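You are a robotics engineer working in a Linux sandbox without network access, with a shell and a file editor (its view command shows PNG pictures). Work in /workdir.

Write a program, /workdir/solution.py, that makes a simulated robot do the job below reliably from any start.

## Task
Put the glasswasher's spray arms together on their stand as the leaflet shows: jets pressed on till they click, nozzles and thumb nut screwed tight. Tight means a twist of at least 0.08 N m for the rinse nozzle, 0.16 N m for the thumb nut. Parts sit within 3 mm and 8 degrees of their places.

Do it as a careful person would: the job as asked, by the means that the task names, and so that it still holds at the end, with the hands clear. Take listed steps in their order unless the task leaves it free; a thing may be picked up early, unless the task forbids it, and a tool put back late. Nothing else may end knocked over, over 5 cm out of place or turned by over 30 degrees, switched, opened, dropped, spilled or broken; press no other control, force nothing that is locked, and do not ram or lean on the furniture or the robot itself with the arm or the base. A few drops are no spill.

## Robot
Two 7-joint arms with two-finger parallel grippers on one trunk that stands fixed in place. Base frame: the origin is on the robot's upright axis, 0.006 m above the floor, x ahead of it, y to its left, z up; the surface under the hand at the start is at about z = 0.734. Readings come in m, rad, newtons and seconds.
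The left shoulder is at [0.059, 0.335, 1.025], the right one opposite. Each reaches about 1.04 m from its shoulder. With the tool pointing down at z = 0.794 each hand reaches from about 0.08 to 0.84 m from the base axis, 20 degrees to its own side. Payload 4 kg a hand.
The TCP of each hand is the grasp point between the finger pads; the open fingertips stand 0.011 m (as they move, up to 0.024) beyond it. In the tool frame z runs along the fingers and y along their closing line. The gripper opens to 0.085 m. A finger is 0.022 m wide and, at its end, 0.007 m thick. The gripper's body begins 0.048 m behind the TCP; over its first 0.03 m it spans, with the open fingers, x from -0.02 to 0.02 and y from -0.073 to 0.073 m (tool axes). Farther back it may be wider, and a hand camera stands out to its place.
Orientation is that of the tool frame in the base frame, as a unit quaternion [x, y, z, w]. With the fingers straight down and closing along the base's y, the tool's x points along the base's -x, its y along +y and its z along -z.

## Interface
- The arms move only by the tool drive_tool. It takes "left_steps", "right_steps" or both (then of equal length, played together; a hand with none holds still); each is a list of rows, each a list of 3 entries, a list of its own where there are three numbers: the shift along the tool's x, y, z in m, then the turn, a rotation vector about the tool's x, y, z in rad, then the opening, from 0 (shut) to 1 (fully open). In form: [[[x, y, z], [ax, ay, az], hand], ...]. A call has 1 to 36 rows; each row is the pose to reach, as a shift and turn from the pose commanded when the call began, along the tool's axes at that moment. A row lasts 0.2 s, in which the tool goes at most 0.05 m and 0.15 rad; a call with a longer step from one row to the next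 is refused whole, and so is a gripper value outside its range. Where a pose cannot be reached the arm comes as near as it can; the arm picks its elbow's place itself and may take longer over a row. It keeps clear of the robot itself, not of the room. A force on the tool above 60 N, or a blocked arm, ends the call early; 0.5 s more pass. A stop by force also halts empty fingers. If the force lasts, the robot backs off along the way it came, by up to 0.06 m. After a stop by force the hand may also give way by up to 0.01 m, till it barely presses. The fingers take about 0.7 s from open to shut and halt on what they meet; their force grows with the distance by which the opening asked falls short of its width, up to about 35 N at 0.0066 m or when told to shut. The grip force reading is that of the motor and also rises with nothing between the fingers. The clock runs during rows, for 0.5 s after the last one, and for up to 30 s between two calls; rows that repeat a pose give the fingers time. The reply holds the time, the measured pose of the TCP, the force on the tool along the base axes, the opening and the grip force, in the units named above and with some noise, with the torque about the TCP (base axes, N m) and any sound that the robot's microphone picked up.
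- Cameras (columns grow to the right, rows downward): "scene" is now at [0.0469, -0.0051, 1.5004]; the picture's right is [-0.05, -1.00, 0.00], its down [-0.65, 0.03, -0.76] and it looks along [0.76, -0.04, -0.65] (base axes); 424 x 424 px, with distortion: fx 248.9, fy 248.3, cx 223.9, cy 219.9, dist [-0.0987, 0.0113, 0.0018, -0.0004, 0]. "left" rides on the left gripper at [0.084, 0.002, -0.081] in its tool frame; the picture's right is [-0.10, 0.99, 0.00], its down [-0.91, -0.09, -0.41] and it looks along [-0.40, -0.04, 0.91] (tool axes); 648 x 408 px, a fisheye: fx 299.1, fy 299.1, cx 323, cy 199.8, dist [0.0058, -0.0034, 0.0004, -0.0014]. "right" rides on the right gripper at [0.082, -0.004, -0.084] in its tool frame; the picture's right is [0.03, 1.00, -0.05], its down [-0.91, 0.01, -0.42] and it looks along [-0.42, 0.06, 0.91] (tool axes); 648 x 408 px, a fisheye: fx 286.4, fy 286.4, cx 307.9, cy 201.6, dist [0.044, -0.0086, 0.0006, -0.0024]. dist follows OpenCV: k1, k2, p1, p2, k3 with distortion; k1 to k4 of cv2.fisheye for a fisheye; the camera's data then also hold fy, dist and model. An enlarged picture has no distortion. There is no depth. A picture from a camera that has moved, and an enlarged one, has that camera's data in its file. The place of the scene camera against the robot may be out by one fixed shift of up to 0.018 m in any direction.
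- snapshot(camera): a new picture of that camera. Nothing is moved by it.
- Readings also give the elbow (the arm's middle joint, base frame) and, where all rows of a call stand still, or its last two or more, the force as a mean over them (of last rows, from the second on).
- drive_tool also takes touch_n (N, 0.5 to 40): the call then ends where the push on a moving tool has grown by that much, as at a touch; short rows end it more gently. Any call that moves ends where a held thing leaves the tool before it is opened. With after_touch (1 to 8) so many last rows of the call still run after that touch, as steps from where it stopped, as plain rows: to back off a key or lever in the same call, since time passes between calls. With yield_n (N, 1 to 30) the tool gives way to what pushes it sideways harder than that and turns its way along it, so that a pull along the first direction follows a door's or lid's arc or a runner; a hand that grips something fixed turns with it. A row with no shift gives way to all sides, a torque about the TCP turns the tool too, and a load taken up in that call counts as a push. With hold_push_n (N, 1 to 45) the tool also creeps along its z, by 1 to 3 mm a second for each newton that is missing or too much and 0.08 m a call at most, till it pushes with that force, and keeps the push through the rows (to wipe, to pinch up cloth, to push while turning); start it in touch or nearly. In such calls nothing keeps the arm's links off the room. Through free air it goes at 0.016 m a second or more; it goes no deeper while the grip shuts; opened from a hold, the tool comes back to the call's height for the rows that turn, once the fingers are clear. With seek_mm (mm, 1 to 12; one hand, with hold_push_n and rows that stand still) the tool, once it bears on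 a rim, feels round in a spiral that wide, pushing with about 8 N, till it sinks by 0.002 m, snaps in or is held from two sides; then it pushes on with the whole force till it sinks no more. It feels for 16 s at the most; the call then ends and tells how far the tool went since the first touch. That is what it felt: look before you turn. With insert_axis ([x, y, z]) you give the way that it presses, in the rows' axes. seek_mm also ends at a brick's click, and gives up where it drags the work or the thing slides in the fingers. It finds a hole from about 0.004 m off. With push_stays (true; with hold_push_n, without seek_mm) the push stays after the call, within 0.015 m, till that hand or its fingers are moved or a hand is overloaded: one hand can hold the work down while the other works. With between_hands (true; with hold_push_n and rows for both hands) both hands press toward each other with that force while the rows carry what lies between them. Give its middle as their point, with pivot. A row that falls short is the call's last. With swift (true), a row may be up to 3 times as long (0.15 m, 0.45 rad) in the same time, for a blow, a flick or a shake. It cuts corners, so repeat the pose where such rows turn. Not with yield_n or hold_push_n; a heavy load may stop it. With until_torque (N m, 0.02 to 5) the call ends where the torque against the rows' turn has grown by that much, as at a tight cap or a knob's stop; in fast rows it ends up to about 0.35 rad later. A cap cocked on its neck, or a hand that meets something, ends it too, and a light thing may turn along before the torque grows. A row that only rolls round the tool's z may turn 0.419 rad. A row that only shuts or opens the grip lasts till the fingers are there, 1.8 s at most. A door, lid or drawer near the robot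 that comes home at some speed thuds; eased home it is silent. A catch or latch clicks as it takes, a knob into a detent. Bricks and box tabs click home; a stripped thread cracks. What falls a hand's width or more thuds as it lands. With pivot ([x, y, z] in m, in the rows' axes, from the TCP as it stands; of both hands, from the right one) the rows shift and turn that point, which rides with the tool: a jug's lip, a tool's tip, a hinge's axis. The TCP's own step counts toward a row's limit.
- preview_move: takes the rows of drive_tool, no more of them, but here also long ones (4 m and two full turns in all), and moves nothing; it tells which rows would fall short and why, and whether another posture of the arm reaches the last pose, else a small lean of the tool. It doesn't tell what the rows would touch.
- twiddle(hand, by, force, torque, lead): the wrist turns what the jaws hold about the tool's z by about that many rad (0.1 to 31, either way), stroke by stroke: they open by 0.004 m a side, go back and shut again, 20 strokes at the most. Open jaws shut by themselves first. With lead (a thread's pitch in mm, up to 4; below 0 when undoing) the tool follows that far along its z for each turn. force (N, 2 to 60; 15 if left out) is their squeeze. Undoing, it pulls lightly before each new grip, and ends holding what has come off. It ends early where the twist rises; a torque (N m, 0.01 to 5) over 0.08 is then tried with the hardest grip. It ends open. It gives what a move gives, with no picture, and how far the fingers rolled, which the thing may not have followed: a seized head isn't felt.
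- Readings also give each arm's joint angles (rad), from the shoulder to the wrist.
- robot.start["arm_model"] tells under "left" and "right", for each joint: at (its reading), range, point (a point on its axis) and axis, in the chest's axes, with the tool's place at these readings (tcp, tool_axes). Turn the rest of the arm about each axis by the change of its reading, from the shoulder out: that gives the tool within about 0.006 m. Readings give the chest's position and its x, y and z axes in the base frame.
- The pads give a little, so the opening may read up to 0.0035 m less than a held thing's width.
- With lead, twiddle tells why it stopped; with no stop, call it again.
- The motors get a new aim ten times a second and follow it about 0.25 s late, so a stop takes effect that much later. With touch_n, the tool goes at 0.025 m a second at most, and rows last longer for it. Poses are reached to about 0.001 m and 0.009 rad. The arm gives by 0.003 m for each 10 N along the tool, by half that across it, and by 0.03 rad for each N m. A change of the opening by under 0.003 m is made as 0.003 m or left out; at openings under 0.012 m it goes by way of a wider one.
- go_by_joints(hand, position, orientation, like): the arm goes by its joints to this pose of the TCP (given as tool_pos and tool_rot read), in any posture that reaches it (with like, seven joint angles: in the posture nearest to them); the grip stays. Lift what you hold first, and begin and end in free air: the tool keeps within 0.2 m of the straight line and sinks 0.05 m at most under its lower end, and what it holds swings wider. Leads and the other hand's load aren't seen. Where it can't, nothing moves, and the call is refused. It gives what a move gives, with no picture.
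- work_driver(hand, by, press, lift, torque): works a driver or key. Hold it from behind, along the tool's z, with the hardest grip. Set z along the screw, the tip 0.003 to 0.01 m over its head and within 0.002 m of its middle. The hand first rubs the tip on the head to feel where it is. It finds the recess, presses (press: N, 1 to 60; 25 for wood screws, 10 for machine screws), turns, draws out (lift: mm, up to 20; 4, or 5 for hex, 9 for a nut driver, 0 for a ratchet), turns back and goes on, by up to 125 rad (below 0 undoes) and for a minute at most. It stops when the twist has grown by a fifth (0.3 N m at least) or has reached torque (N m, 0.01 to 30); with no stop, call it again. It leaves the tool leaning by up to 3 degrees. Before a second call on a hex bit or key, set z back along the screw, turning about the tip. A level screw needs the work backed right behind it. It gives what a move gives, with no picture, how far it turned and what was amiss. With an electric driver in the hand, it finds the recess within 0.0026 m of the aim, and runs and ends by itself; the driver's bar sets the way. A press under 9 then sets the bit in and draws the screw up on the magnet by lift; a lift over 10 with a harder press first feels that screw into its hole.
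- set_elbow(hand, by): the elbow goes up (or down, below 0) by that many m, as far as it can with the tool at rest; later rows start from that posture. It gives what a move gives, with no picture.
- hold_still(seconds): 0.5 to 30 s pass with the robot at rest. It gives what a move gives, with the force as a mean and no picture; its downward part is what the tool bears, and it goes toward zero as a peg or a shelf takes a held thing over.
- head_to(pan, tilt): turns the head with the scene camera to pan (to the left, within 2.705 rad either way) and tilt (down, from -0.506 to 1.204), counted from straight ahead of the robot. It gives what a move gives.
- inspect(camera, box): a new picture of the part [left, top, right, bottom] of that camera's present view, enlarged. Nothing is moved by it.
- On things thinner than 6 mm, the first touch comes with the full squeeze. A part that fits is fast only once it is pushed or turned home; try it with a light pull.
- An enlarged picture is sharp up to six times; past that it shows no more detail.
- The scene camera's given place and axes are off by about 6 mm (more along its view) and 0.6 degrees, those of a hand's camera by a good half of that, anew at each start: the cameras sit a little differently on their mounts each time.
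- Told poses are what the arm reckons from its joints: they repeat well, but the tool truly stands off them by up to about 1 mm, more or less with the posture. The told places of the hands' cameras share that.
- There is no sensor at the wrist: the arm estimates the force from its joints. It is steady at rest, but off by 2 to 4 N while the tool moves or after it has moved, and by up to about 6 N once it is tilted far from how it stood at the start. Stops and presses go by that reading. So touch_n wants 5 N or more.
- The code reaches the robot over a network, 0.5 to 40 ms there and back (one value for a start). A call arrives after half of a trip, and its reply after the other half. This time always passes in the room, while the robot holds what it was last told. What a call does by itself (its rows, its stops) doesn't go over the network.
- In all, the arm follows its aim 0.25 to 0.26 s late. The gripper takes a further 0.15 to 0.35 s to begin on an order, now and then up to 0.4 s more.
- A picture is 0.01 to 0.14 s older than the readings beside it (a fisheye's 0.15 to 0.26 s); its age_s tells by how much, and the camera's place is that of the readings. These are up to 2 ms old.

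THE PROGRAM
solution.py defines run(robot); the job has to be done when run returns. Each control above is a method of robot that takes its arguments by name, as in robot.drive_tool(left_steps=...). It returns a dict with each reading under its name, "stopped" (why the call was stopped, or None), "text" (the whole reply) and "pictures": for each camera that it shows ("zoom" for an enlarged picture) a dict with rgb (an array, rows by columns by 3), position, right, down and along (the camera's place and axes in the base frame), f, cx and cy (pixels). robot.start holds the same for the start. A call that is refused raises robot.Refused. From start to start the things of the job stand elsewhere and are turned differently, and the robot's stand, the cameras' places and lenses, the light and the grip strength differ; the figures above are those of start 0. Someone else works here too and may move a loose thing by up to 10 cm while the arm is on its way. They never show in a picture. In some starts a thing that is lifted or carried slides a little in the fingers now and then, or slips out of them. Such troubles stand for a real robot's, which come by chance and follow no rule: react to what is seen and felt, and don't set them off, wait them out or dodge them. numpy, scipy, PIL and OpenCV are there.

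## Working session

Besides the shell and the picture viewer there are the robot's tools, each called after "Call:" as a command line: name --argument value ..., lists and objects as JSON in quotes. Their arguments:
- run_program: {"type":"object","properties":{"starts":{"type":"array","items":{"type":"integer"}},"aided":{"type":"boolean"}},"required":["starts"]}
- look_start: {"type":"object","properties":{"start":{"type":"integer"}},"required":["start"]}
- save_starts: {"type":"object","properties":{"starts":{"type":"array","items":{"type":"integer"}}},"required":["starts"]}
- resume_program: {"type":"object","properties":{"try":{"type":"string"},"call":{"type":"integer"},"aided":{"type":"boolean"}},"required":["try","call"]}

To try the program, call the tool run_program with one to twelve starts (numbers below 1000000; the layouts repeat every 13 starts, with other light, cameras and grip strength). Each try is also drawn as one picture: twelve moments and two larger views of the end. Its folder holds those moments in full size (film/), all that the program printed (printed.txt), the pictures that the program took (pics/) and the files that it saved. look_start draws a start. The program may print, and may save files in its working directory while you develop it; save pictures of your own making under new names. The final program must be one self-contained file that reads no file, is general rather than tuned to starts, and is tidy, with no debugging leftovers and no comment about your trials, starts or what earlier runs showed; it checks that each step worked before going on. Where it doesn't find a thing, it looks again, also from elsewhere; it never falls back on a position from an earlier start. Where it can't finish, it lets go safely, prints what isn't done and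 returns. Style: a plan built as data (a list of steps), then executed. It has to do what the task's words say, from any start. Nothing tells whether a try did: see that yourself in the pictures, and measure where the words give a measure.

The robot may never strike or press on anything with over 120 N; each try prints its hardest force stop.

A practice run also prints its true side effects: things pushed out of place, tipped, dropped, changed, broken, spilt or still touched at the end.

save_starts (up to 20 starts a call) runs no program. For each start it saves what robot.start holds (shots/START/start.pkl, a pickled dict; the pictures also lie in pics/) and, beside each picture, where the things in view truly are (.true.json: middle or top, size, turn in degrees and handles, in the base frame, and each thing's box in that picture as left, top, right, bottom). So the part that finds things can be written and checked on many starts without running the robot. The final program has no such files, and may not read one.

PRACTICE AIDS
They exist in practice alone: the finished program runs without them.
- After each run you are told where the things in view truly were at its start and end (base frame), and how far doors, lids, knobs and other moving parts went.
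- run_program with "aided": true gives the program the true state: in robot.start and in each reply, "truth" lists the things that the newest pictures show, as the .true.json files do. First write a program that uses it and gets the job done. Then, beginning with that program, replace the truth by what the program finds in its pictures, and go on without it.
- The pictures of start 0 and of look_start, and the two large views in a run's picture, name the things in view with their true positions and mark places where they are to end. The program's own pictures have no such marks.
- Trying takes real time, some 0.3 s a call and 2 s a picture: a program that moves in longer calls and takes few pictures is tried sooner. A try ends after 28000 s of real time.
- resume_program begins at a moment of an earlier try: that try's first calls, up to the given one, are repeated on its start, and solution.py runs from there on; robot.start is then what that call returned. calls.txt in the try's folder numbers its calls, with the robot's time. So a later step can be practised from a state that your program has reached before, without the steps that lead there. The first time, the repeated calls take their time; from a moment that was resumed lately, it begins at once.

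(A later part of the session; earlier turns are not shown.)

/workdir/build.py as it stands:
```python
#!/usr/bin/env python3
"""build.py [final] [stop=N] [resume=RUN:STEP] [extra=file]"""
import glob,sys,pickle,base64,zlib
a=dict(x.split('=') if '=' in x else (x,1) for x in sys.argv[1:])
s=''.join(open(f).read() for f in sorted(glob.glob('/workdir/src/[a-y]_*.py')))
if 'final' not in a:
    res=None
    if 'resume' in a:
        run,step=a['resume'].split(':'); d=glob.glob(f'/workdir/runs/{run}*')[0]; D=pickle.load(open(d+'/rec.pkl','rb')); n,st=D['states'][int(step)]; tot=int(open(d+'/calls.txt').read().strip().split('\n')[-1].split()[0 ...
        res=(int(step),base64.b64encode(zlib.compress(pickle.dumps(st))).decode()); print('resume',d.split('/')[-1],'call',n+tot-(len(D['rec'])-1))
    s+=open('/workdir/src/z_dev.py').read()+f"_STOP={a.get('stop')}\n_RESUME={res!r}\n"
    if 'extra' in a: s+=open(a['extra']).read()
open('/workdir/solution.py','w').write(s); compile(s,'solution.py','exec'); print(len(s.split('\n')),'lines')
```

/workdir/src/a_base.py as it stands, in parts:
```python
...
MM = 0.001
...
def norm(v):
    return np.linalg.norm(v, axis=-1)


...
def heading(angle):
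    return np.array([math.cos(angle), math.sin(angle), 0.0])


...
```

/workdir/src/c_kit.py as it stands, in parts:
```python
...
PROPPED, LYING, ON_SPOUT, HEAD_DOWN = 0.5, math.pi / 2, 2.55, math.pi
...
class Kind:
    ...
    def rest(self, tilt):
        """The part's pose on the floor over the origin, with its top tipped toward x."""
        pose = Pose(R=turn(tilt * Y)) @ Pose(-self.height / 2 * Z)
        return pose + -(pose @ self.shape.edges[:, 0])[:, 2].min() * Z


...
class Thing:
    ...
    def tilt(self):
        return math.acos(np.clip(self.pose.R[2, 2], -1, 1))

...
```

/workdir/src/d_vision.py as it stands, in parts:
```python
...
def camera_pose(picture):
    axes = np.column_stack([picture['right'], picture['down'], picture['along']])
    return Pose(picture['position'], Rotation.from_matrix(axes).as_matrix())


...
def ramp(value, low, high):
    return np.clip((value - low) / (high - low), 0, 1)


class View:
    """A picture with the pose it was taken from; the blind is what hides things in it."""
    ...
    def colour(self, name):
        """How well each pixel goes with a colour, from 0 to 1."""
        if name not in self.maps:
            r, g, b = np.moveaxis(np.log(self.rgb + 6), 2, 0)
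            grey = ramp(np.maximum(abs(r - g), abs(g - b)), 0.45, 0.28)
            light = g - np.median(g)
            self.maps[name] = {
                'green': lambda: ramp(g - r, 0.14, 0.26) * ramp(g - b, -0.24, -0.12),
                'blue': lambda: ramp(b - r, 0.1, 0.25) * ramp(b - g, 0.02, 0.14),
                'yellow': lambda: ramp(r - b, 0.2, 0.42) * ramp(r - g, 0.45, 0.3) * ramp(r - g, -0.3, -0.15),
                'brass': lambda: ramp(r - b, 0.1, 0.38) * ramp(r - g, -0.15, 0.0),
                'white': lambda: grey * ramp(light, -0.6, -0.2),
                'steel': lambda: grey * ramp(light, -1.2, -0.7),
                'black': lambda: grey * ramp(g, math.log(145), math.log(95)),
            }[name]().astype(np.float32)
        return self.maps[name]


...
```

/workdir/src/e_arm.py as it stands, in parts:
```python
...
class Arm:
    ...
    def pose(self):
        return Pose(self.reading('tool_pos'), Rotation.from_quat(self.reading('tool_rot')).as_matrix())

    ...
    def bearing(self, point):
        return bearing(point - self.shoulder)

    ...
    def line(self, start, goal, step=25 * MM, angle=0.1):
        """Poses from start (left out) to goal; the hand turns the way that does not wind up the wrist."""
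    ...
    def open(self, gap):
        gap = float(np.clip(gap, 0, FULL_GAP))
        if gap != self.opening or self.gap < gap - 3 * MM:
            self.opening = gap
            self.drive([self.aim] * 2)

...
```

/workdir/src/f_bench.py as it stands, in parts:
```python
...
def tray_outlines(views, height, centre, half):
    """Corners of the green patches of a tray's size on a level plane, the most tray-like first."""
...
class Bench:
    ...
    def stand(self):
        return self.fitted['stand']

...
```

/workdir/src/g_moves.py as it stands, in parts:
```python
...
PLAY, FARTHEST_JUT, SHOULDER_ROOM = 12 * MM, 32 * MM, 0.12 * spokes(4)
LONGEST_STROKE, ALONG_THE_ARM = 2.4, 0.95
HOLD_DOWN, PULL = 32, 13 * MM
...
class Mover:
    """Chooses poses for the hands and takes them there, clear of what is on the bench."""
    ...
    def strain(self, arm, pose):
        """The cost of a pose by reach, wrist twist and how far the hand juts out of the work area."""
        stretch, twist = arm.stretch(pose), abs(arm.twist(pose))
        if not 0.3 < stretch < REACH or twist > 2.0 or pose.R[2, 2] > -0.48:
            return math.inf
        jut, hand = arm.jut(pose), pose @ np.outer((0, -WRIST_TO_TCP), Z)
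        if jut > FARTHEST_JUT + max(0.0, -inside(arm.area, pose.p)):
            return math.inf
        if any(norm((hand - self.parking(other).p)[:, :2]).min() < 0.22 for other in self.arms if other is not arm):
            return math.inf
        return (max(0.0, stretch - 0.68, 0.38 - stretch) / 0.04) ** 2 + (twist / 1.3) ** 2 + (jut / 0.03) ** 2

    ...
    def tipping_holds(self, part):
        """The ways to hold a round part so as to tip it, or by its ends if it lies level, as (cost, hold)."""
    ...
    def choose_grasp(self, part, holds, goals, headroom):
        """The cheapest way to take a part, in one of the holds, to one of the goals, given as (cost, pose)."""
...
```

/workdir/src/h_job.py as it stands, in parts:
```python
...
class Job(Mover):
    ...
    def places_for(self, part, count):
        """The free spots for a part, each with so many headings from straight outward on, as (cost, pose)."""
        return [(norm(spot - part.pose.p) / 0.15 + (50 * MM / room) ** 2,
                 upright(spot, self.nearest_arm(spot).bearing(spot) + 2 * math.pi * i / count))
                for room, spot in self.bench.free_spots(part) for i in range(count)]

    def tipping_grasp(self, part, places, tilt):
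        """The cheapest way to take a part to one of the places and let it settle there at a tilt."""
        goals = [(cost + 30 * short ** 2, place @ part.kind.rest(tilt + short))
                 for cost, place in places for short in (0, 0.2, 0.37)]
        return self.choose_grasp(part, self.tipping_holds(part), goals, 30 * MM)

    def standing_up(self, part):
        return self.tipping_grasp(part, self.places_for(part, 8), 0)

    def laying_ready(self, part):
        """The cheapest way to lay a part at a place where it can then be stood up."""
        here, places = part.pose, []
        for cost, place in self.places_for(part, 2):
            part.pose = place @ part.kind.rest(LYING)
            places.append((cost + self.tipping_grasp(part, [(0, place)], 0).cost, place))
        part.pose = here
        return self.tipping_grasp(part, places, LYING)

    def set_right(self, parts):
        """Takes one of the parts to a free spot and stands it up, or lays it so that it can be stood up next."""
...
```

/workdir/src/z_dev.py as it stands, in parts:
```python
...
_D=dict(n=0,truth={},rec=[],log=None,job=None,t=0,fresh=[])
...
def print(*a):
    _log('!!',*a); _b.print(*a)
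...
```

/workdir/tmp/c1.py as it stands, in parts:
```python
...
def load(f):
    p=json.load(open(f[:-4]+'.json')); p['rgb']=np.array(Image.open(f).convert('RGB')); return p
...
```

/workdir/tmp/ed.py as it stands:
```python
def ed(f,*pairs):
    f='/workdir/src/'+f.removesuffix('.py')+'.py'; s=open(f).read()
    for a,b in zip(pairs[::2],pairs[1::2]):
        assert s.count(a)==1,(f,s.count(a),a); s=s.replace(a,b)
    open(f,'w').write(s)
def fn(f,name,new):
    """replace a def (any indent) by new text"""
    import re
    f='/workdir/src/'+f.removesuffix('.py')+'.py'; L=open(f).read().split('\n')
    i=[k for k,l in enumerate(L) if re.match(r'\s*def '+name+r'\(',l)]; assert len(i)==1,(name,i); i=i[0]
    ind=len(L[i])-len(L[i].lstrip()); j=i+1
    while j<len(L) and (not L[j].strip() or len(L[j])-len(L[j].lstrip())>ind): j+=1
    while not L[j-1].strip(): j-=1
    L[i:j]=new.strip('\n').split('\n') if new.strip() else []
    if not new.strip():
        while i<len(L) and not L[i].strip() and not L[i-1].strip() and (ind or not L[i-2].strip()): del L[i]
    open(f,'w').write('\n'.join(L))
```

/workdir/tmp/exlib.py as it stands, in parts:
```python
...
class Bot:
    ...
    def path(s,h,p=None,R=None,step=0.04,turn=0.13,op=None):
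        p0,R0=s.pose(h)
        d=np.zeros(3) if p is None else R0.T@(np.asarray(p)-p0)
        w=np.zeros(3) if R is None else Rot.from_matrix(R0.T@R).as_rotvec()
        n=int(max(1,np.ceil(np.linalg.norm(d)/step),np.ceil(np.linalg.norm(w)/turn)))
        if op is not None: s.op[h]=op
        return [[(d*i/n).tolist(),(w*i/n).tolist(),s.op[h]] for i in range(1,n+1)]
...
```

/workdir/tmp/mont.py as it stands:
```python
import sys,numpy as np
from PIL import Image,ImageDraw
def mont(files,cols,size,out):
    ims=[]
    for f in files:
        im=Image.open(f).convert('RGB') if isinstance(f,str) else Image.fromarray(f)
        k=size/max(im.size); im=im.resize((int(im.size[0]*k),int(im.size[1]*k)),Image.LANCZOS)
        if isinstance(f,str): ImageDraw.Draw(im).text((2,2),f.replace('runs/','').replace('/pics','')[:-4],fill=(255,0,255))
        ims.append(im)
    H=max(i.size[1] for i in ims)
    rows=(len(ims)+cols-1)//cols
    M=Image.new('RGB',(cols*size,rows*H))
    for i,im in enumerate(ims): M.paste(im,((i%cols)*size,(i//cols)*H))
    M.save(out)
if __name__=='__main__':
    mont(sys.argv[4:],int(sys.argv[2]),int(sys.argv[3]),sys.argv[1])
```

```bash
cd /workdir && python3 - <<'E'
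import sys; sys.path.insert(0,'tmp')
from ed import *
fn('h_job','laying_ready','''
    def laying_ready(self, part):
        """The cheapest way to lay a part at a place from which it can then be stood up."""
        here, places = part.pose, []
        for cost, place in self.places_for(part, 2):
            part.pose = place @ part.kind.rest(LYING)
            places.append((cost + self.standing_up(part).cost, place))
        part.pose = here
        return self.tipping_grasp(part, places, LYING)
''')
fn('h_job','tipping_grasp','''
    def tipping_grasp(self, part, places, tilt):
        """The cheapest way to take a part to one of the places and let it settle there at a tilt."""
        rests = [(30 * short ** 2, part.kind.rest(tilt + short)) for short in (0, 0.2, 0.37)]
        holds = [(cost, hold) for cost, hold in self.tipping_holds(part)
                 if any((rest @ hold.pose).R[2, 2] < FLATTEST for _, rest in rests)]
        goals = [(cost + extra, place @ rest) for cost, place in places for extra, rest in rests]
        return self.choose_grasp(part, holds, goals, 30 * MM)
''')
ed('g_moves',"pose.R[2, 2] > -0.48","pose.R[2, 2] > FLATTEST","LONGEST_STROKE, ALONG_THE_ARM = 2.4, 0.95","FLATTEST, LONGEST_STROKE, ALONG_THE_ARM = -0.48, 2.4, 0.95")
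E
rm tmp/r5.pkl; OMP_NUM_THREADS=1 OPENBLAS_NUM_THREADS=1 timeout 570 python3 tmp/r5.py 1; python3 -c "
import pickle
for ok,n,s in pickle.load(open('/workdir/tmp/r5.pkl','rb')):
  if n==2: print(s)"
```

```text
Counter({(True, 1): 34, (True, 2): 23, (False, 1): 3})
27 bush False 7s NONE d=0.81 tilt 1.6 yaw 1.2 stand [ 0.056 -0.095  0.015] tray -0.118 area 0.037
28 nozzle False 12s NONE d=0.84 tilt 1.6 yaw 2.7 stand [ 0.062 -0.139  0.015] tray -0.049 area 0.067
36 jet False 4s NONE d=0.66 tilt 1.6 yaw -2.6 stand [-0.179 -0.04   0.015] tray -0.045 area 0.005
29 nozzle True 8s [25 r d 0.76>0.66 L 0.5>0.5 t 1.6>1.6] [12 r d 0.65>0.60 L 1.0>-0.3 t 1.6>0.2]
29 bush True 15s [26 r d 0.75>0.65 L 0.5>0.5 t 1.6>1.6] [11 r d 0.64>0.59 L 1.1>-0.3 t 1.6>0.2]
30 jet True 7s [28 r d 0.61>0.54 L -0.5>0.9 t 3.1>1.8] [13 r d 0.57>0.55 L -0.3>0.9 t 1.6>0.4]
30 nozzle True 8s [21 r d 0.70>0.54 L 0.3>0.3 t 1.6>1.6] [10 r d 0.55>0.59 L -0.5>0.9 t 1.6>0.2]
30 nut True 8s [24 r d 0.77>0.59 L 1.1>-0.3 t 3.1>1.8] [11 r d 0.57>0.66 L 0.7>-0.7 t 1.6>0.2]
31 sleeve True 8s [24 r d 0.74>0.57 L 0.5>0.5 t 1.6>1.6] [10 r d 0.56>0.57 L 0.7>-0.7 t 1.6>0.2]
31 nut True 9s [23 r d 0.69>0.58 L 1.1>-0.3 t 3.1>1.8] [11 r d 0.56>0.57 L 0.7>-0.7 t 1.6>0.2]
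32 jet True 6s [20 l d 0.65>0.62 L 0.0>0.0 t 1.6>1.6] [12 l d 0.60>0.62 L 0.7>-0.7 t 1.6>0.2]
32 sleeve True 9s [24 l d 0.77>0.61 L 0.5>0.5 t 1.6>1.6] [10 l d 0.60>0.61 L 0.9>-0.7 t 1.6>0.0]
32 nut True 12s [24 r d 0.76>0.58 L 0.5>0.5 t 1.6>1.6] [11 r d 0.57>0.58 L 0.7>-0.7 t 1.6>0.2]
34 jet True 4s [20 r d 0.56>0.43 L 0.3>0.3 t 1.6>1.6] [11 r d 0.45>0.43 L -0.5>0.9 t 1.6>0.2]
34 sleeve True 7s [23 r d 0.58>0.39 L 0.3>0.3 t 1.6>1.6] [8 r d 0.40>0.52 L -0.5>0.9 t 1.6>0.2]
35 jet True 3s [19 r d 0.56>0.36 L 0.0>0.0 t 1.6>1.6] [9 r d 0.37>0.36 L -0.5>0.9 t 1.6>0.2]
35 nut True 5s [19 r d 0.35>0.37 L 0.0>0.0 t 1.6>1.6] [8 r d 0.38>0.51 L -0.5>0.9 t 1.6>0.2]
36 nut True 5s [24 r d 0.45>0.49 L 1.1>-0.3 t 3.1>1.8] [14 r d 0.47>0.41 L 0.5>-0.7 t 1.6>0.4]
37 jet True 6s [23 l d 0.70>0.58 L 0.0>0.0 t 1.6>1.6] [12 l d 0.56>0.58 L 0.7>-0.7 t 1.6>0.2]
37 nozzle True 8s [25 r d 0.74>0.54 L 0.3>0.3 t 1.6>1.6] [10 r d 0.55>0.53 L -0.5>0.9 t 1.6>0.2]
38 jet True 8s [16 r d 0.49>0.53 L 0.0>0.0 t 1.6>1.6] [10 r d 0.54>0.52 L -0.5>0.9 t 1.6>0.2]
38 bush True 17s [24 r d 0.73>0.53 L 0.5>0.5 t 1.6>1.6] [10 r d 0.54>0.52 L -0.5>0.9 t 1.6>0.2]
38 nut True 11s [21 l d 0.68>0.63 L 0.0>0.0 t 1.6>1.6] [11 l d 0.62>0.63 L 0.7>-0.7 t 1.6>0.2]
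39 jet True 4s [24 r d 0.82>0.53 L 0.5>0.5 t 1.6>1.6] [11 r d 0.55>0.52 L -0.5>0.9 t 1.6>0.2]
39 nozzle True 5s [23 l d 0.68>0.61 L 1.1>-0.3 t 3.1>1.8] [11 l d 0.59>0.60 L 0.7>-0.7 t 1.6>0.2]
39 nut True 6s [21 l d 0.72>0.60 L 0.3>0.3 t 1.6>1.6] [11 l d 0.59>0.60 L 0.7>-0.7 t 1.6>0.2]
```

```bash
cd /workdir; python3 - <<'E'
import sys; sys.path.insert(0,'tmp')
from ed import *
ed('d_vision',"""            light = g - np.median(g)
""","""            light = g - np.median(g)
            cast = min(0.0, np.median((g - r)[light >= np.percentile(light, 65)]))
""","ramp(g - r, 0.14, 0.26)","ramp(g - r - cast, 0.13, 0.25)")
E
cat > tmp/c2.py <<'E'
exec(open('/workdir/tmp/dev.py').read())
import json,os
from PIL import Image
old={}
for f in sorted(glob.glob('/workdir/old/src_042/[a-y]_*.py')): exec(open(f).read(),old)
def load(f,k):
    p=json.load(open(f[:-4]+'.json')); p['rgb']=(np.array(Image.open(f).convert('RGB'))*np.exp([k/2,-k/2,0])).clip(0,255); return p
res={}
for d in sorted(glob.glob('runs/038_*')+glob.glob('runs/04[12]_*')):
    for side in('right','left','scene'):
        fs=[f for f in sorted(glob.glob(d+f'/pics/*_{side}.png'),key=lambda f:int(os.path.basename(f).split('_')[0])) if '/000_' not in f][:1+(side=='scene')]
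        if not fs: continue
        ref=None
        for k in(0,.12,.2,-.1):
            for nm,G in(('new',globals()),('old',old)):
                ps=[load(f,k) for f in fs]; vs=[G['View'](p,G['camera_pose'](p)) for p in ps]; c=vs[0].pose
                if side=='scene': o=[x for x in G['tray_outlines'](vs,.74,.4*heading(bearing(c.R[:,2])),.75) if norm(x.mean(0)[:2])<1][:2]
                else: o=G['tray_outlines'](vs,.755,c.p*[1,1,0]+(.02 if c.R[2,2]<-.95 else .1)*heading(bearing(-c.R[:,1])),.3)[:1]
                if ref is None: ref=o; assert len(o)==1+(side=='scene'),(d,side)
                e=max(min(norm(a[:,None]-b).min(1).max() for b in o) for a in ref) if len(o)==len(ref) else 9
                res.setdefault((k,nm,side=='scene'),[]).append((e,d[-2:]+side[0]))
for k,v in sorted(res.items()): print(k,len(v),'>15mm:',[(n,round(e*1000)) for e,n in v if e>.015][:9], sum(e>.015 for e,n in v))
E
python3 tmp/c2.py
```

```text
(-0.1, 'new', False) 56 >15mm: [('20r', 34), ('22r', 94), ('28r', 51), ('28l', 9000), ('31l', 76), ('32l', 205), ('36r', 257), ('37r', 111), ('39l', 194)] 16
(-0.1, 'new', True) 32 >15mm: [('22s', 9000), ('28s', 9000), ('29s', 9000), ('32s', 9000), ('35s', 17), ('41s', 269), ('48s', 31)] 7
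(-0.1, 'old', False) 56 >15mm: [('22r', 62), ('28r', 42), ('28l', 176), ('31l', 76), ('32l', 206), ('36r', 242), ('39l', 94), ('40l', 111), ('43r', 60)] 12
(-0.1, 'old', True) 32 >15mm: [('22s', 9000), ('28s', 9000), ('29s', 9000), ('32s', 26), ('41s', 21)] 5
(0, 'new', False) 56 >15mm: [] 0
(0, 'new', True) 32 >15mm: [] 0
(0, 'old', False) 56 >15mm: [('28l', 49), ('47r', 9000)] 2
(0, 'old', True) 32 >15mm: [] 0
(0.12, 'new', False) 56 >15mm: [('28l', 50)] 1
(0.12, 'new', True) 32 >15mm: [] 0
(0.12, 'old', False) 56 >15mm: [('15l', 76), ('17l', 9000), ('20l', 43), ('25r', 9000), ('25l', 9000), ('27l', 9000), ('28l', 50), ('29l', 9000), ('37l', 9000)] 10
(0.12, 'old', True) 32 >15mm: [('19s', 18), ('21s', 18), ('24s', 18), ('37s', 19), ('38s', 16), ('49s', 21)] 6
(0.2, 'new', False) 56 >15mm: [('28l', 50)] 1
(0.2, 'new', True) 32 >15mm: [] 0
(0.2, 'old', False) 56 >15mm: [('15r', 9000), ('15l', 9000), ('17l', 9000), ('19l', 9000), ('20r', 9000), ('20l', 9000), ('24r', 9000), ('24l', 9000), ('25r', 9000)] 30
(0.2, 'old', True) 32 >15mm: [('17s', 17), ('19s', 22), ('20s', 24), ('21s', 23), ('24s', 9000), ('25s', 16), ('27s', 20), ('29s', 18), ('37s', 35)] 16
```

```bash
cd /workdir && cat > tmp/c3.py <<'E'
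exec(open('/workdir/tmp/dev.py').read())
import json,os
from PIL import Image
def load(f):
    p=json.load(open(f[:-4]+'.json')); p['rgb']=np.array(Image.open(f).convert('RGB')); return p
R=[]
for d in sorted(glob.glob('runs/038_*')+glob.glob('runs/04[12]_*')):
    for side in('right','left','scene'):
        fs=[f for f in sorted(glob.glob(d+f'/pics/*_{side}.png'),key=lambda f:int(os.path.basename(f).split('_')[0])) if '/000_' not in f][:1+(side=='scene')]
        if not fs: continue
        vs=[View(p,camera_pose(p)) for p in map(load,fs)]; c=vs[0].pose; Ls=[np.moveaxis(np.log(v.rgb+6),2,0) for v in vs]
        T=np.arange(-.04,.6,.02); O=[]
        for t in T:
            for v,(r,g,b) in zip(vs,Ls): v.maps['green']=np.float32((g-r>t)*ramp(g-b,-.24,-.12))
            if side=='scene': o=[x for x in tray_outlines(vs,.74,.4*heading(bearing(c.R[:,2])),.75) if norm(x.mean(0)[:2])<1][:2]
            else: o=tray_outlines(vs,.755,c.p*[1,1,0]+(.02 if c.R[2,2]<-.95 else .1)*heading(bearing(-c.R[:,1])),.3)[:1]
            O.append(o if len(o)==1+(side=='scene') else None)
        E=lambda A,B: 9 if A is None or B is None else max(min(norm(a[:,None]-b).min(1).max() for b in B) for a in A)
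        tol=.03 if side=='scene' else .008
        ok=max(([E(A,B)<tol for B in O] for A in O),key=sum); r,g,b=Ls[-1]
        est=[np.percentile((g-r)[g>=np.percentile(g,p)],q) for p in(50,65,80) for q in(25,50)]
        R.append((side=='scene',T[ok].min(),T[ok].max(),*est))
R=np.array(R)
for sc in(0,1):
    A=R[R[:,0]==sc]; print('scene' if sc else 'hand','raw lo',np.sort(A[:,1])[-3:],'hi',np.sort(A[:,2])[:3])
    for k in range(6):
        lo,hi=A[:,1]-A[:,3+k],A[:,2]-A[:,3+k]; print(k,'lo %.3f+-%.3f'%(lo.mean(),lo.std()),np.sort(lo)[-3:].round(2),'hi %.3f+-%.3f'%(hi.mean(),hi.std()),np.sort(hi)[:3].round(2))
E
python3 tmp/c3.py
```

```text
hand raw lo [0.18 0.2  0.2 ] hi [0.18 0.22 0.26]
0 lo 0.086+-0.033 [0.15 0.16 0.18] hi 0.383+-0.054 [0.28 0.29 0.3 ]
1 lo 0.065+-0.029 [0.12 0.13 0.15] hi 0.362+-0.053 [0.25 0.27 0.28]
2 lo 0.084+-0.033 [0.15 0.16 0.18] hi 0.381+-0.054 [0.27 0.28 0.29]
3 lo 0.065+-0.029 [0.13 0.13 0.14] hi 0.362+-0.053 [0.25 0.27 0.28]
4 lo 0.077+-0.033 [0.15 0.16 0.16] hi 0.374+-0.054 [0.26 0.28 0.29]
5 lo 0.059+-0.026 [0.11 0.13 0.13] hi 0.356+-0.051 [0.25 0.27 0.28]
scene raw lo [0.16 0.16 0.18] hi [0.36 0.38 0.4 ]
0 lo 0.110+-0.023 [0.14 0.14 0.14] hi 0.535+-0.058 [0.44 0.45 0.45]
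1 lo 0.094+-0.023 [0.13 0.13 0.13] hi 0.520+-0.059 [0.43 0.43 0.44]
2 lo 0.105+-0.023 [0.14 0.14 0.14] hi 0.530+-0.057 [0.44 0.45 0.45]
3 lo 0.090+-0.024 [0.13 0.13 0.13] hi 0.516+-0.059 [0.41 0.43 0.43]
4 lo 0.100+-0.023 [0.13 0.13 0.14] hi 0.526+-0.057 [0.43 0.45 0.45]
5 lo 0.085+-0.023 [0.12 0.12 0.13] hi 0.511+-0.060 [0.4  0.41 0.43]
```

```bash
cd /workdir && python3 - <<'E'
import sys; sys.path.insert(0,'tmp')
from ed import *
ed('d_vision',"min(0.0, np.median((g - r)[light >= np.percentile(light, 65)]))","np.median((g - r)[g >= np.percentile(g, 80)])","cast, 0.13, 0.25)","cast, 0.12, 0.24)",
'"""How well each pixel goes with a colour, from 0 to 1."""','"""How well each pixel goes with a colour, from 0 to 1. The palest pixels tell the camera\'s cast."""')
E
python3 tmp/c2.py | grep new; cat > tmp/drop2.py <<'E'

import random as _rnd
_DROPS={}
_travel=Mover.travel
def _tr(s,arm,goal,beside=None):
    if not _DROPS:
        rng=_DROPS['rng']=_rnd.Random(repr(s.link.robot.start['right_tool_pos'])+repr(s.link.robot.start['pictures']['scene']['f']))
        _DROPS['steps']={rng.choice([4,5,6]),rng.choice([7,8,9,10]),rng.choice([10,11,12]),rng.choice([13,13,16]),rng.choice([16,17,17])}
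    i=max(_D['states'])
    if arm.held and i in _DROPS['steps'] and _sys._getframe(1).f_code.co_name=='study':
        _DROPS['steps'].remove(i); u=_DROPS['rng'].uniform(0.1,1.05); old=arm.follow_tucked
        def cut(poses):
            del arm.follow_tucked; old(poses[:max(1,int(u*len(poses)))])
            print(f'DROP step {i} u {u:.2f} height {(arm.held.pose.p[2]-s.bench.table)*1000:.0f} from stand {norm((arm.held.pose.p-s.bench.stand.pose.p)[:2])*1000:.0f}')
            arm.open(arm.held_width+2*MM); arm.open(0); print('DROP failed'); old(arm.line(arm.aim,poses[-1]))
        arm.follow_tucked=cut
    return _travel(s,arm,goal,beside)
Mover.travel=_tr
E
./build.py extra=tmp/drop2.py
```

```text
(-0.1, 'new', False) 56 >15mm: [] 0
(-0.1, 'new', True) 32 >15mm: [] 0
(0, 'new', False) 56 >15mm: [] 0
(0, 'new', True) 32 >15mm: [] 0
(0.12, 'new', False) 56 >15mm: [] 0
(0.12, 'new', True) 32 >15mm: [] 0
(0.2, 'new', False) 56 >15mm: [] 0
(0.2, 'new', True) 32 >15mm: [] 0
2409 lines
```

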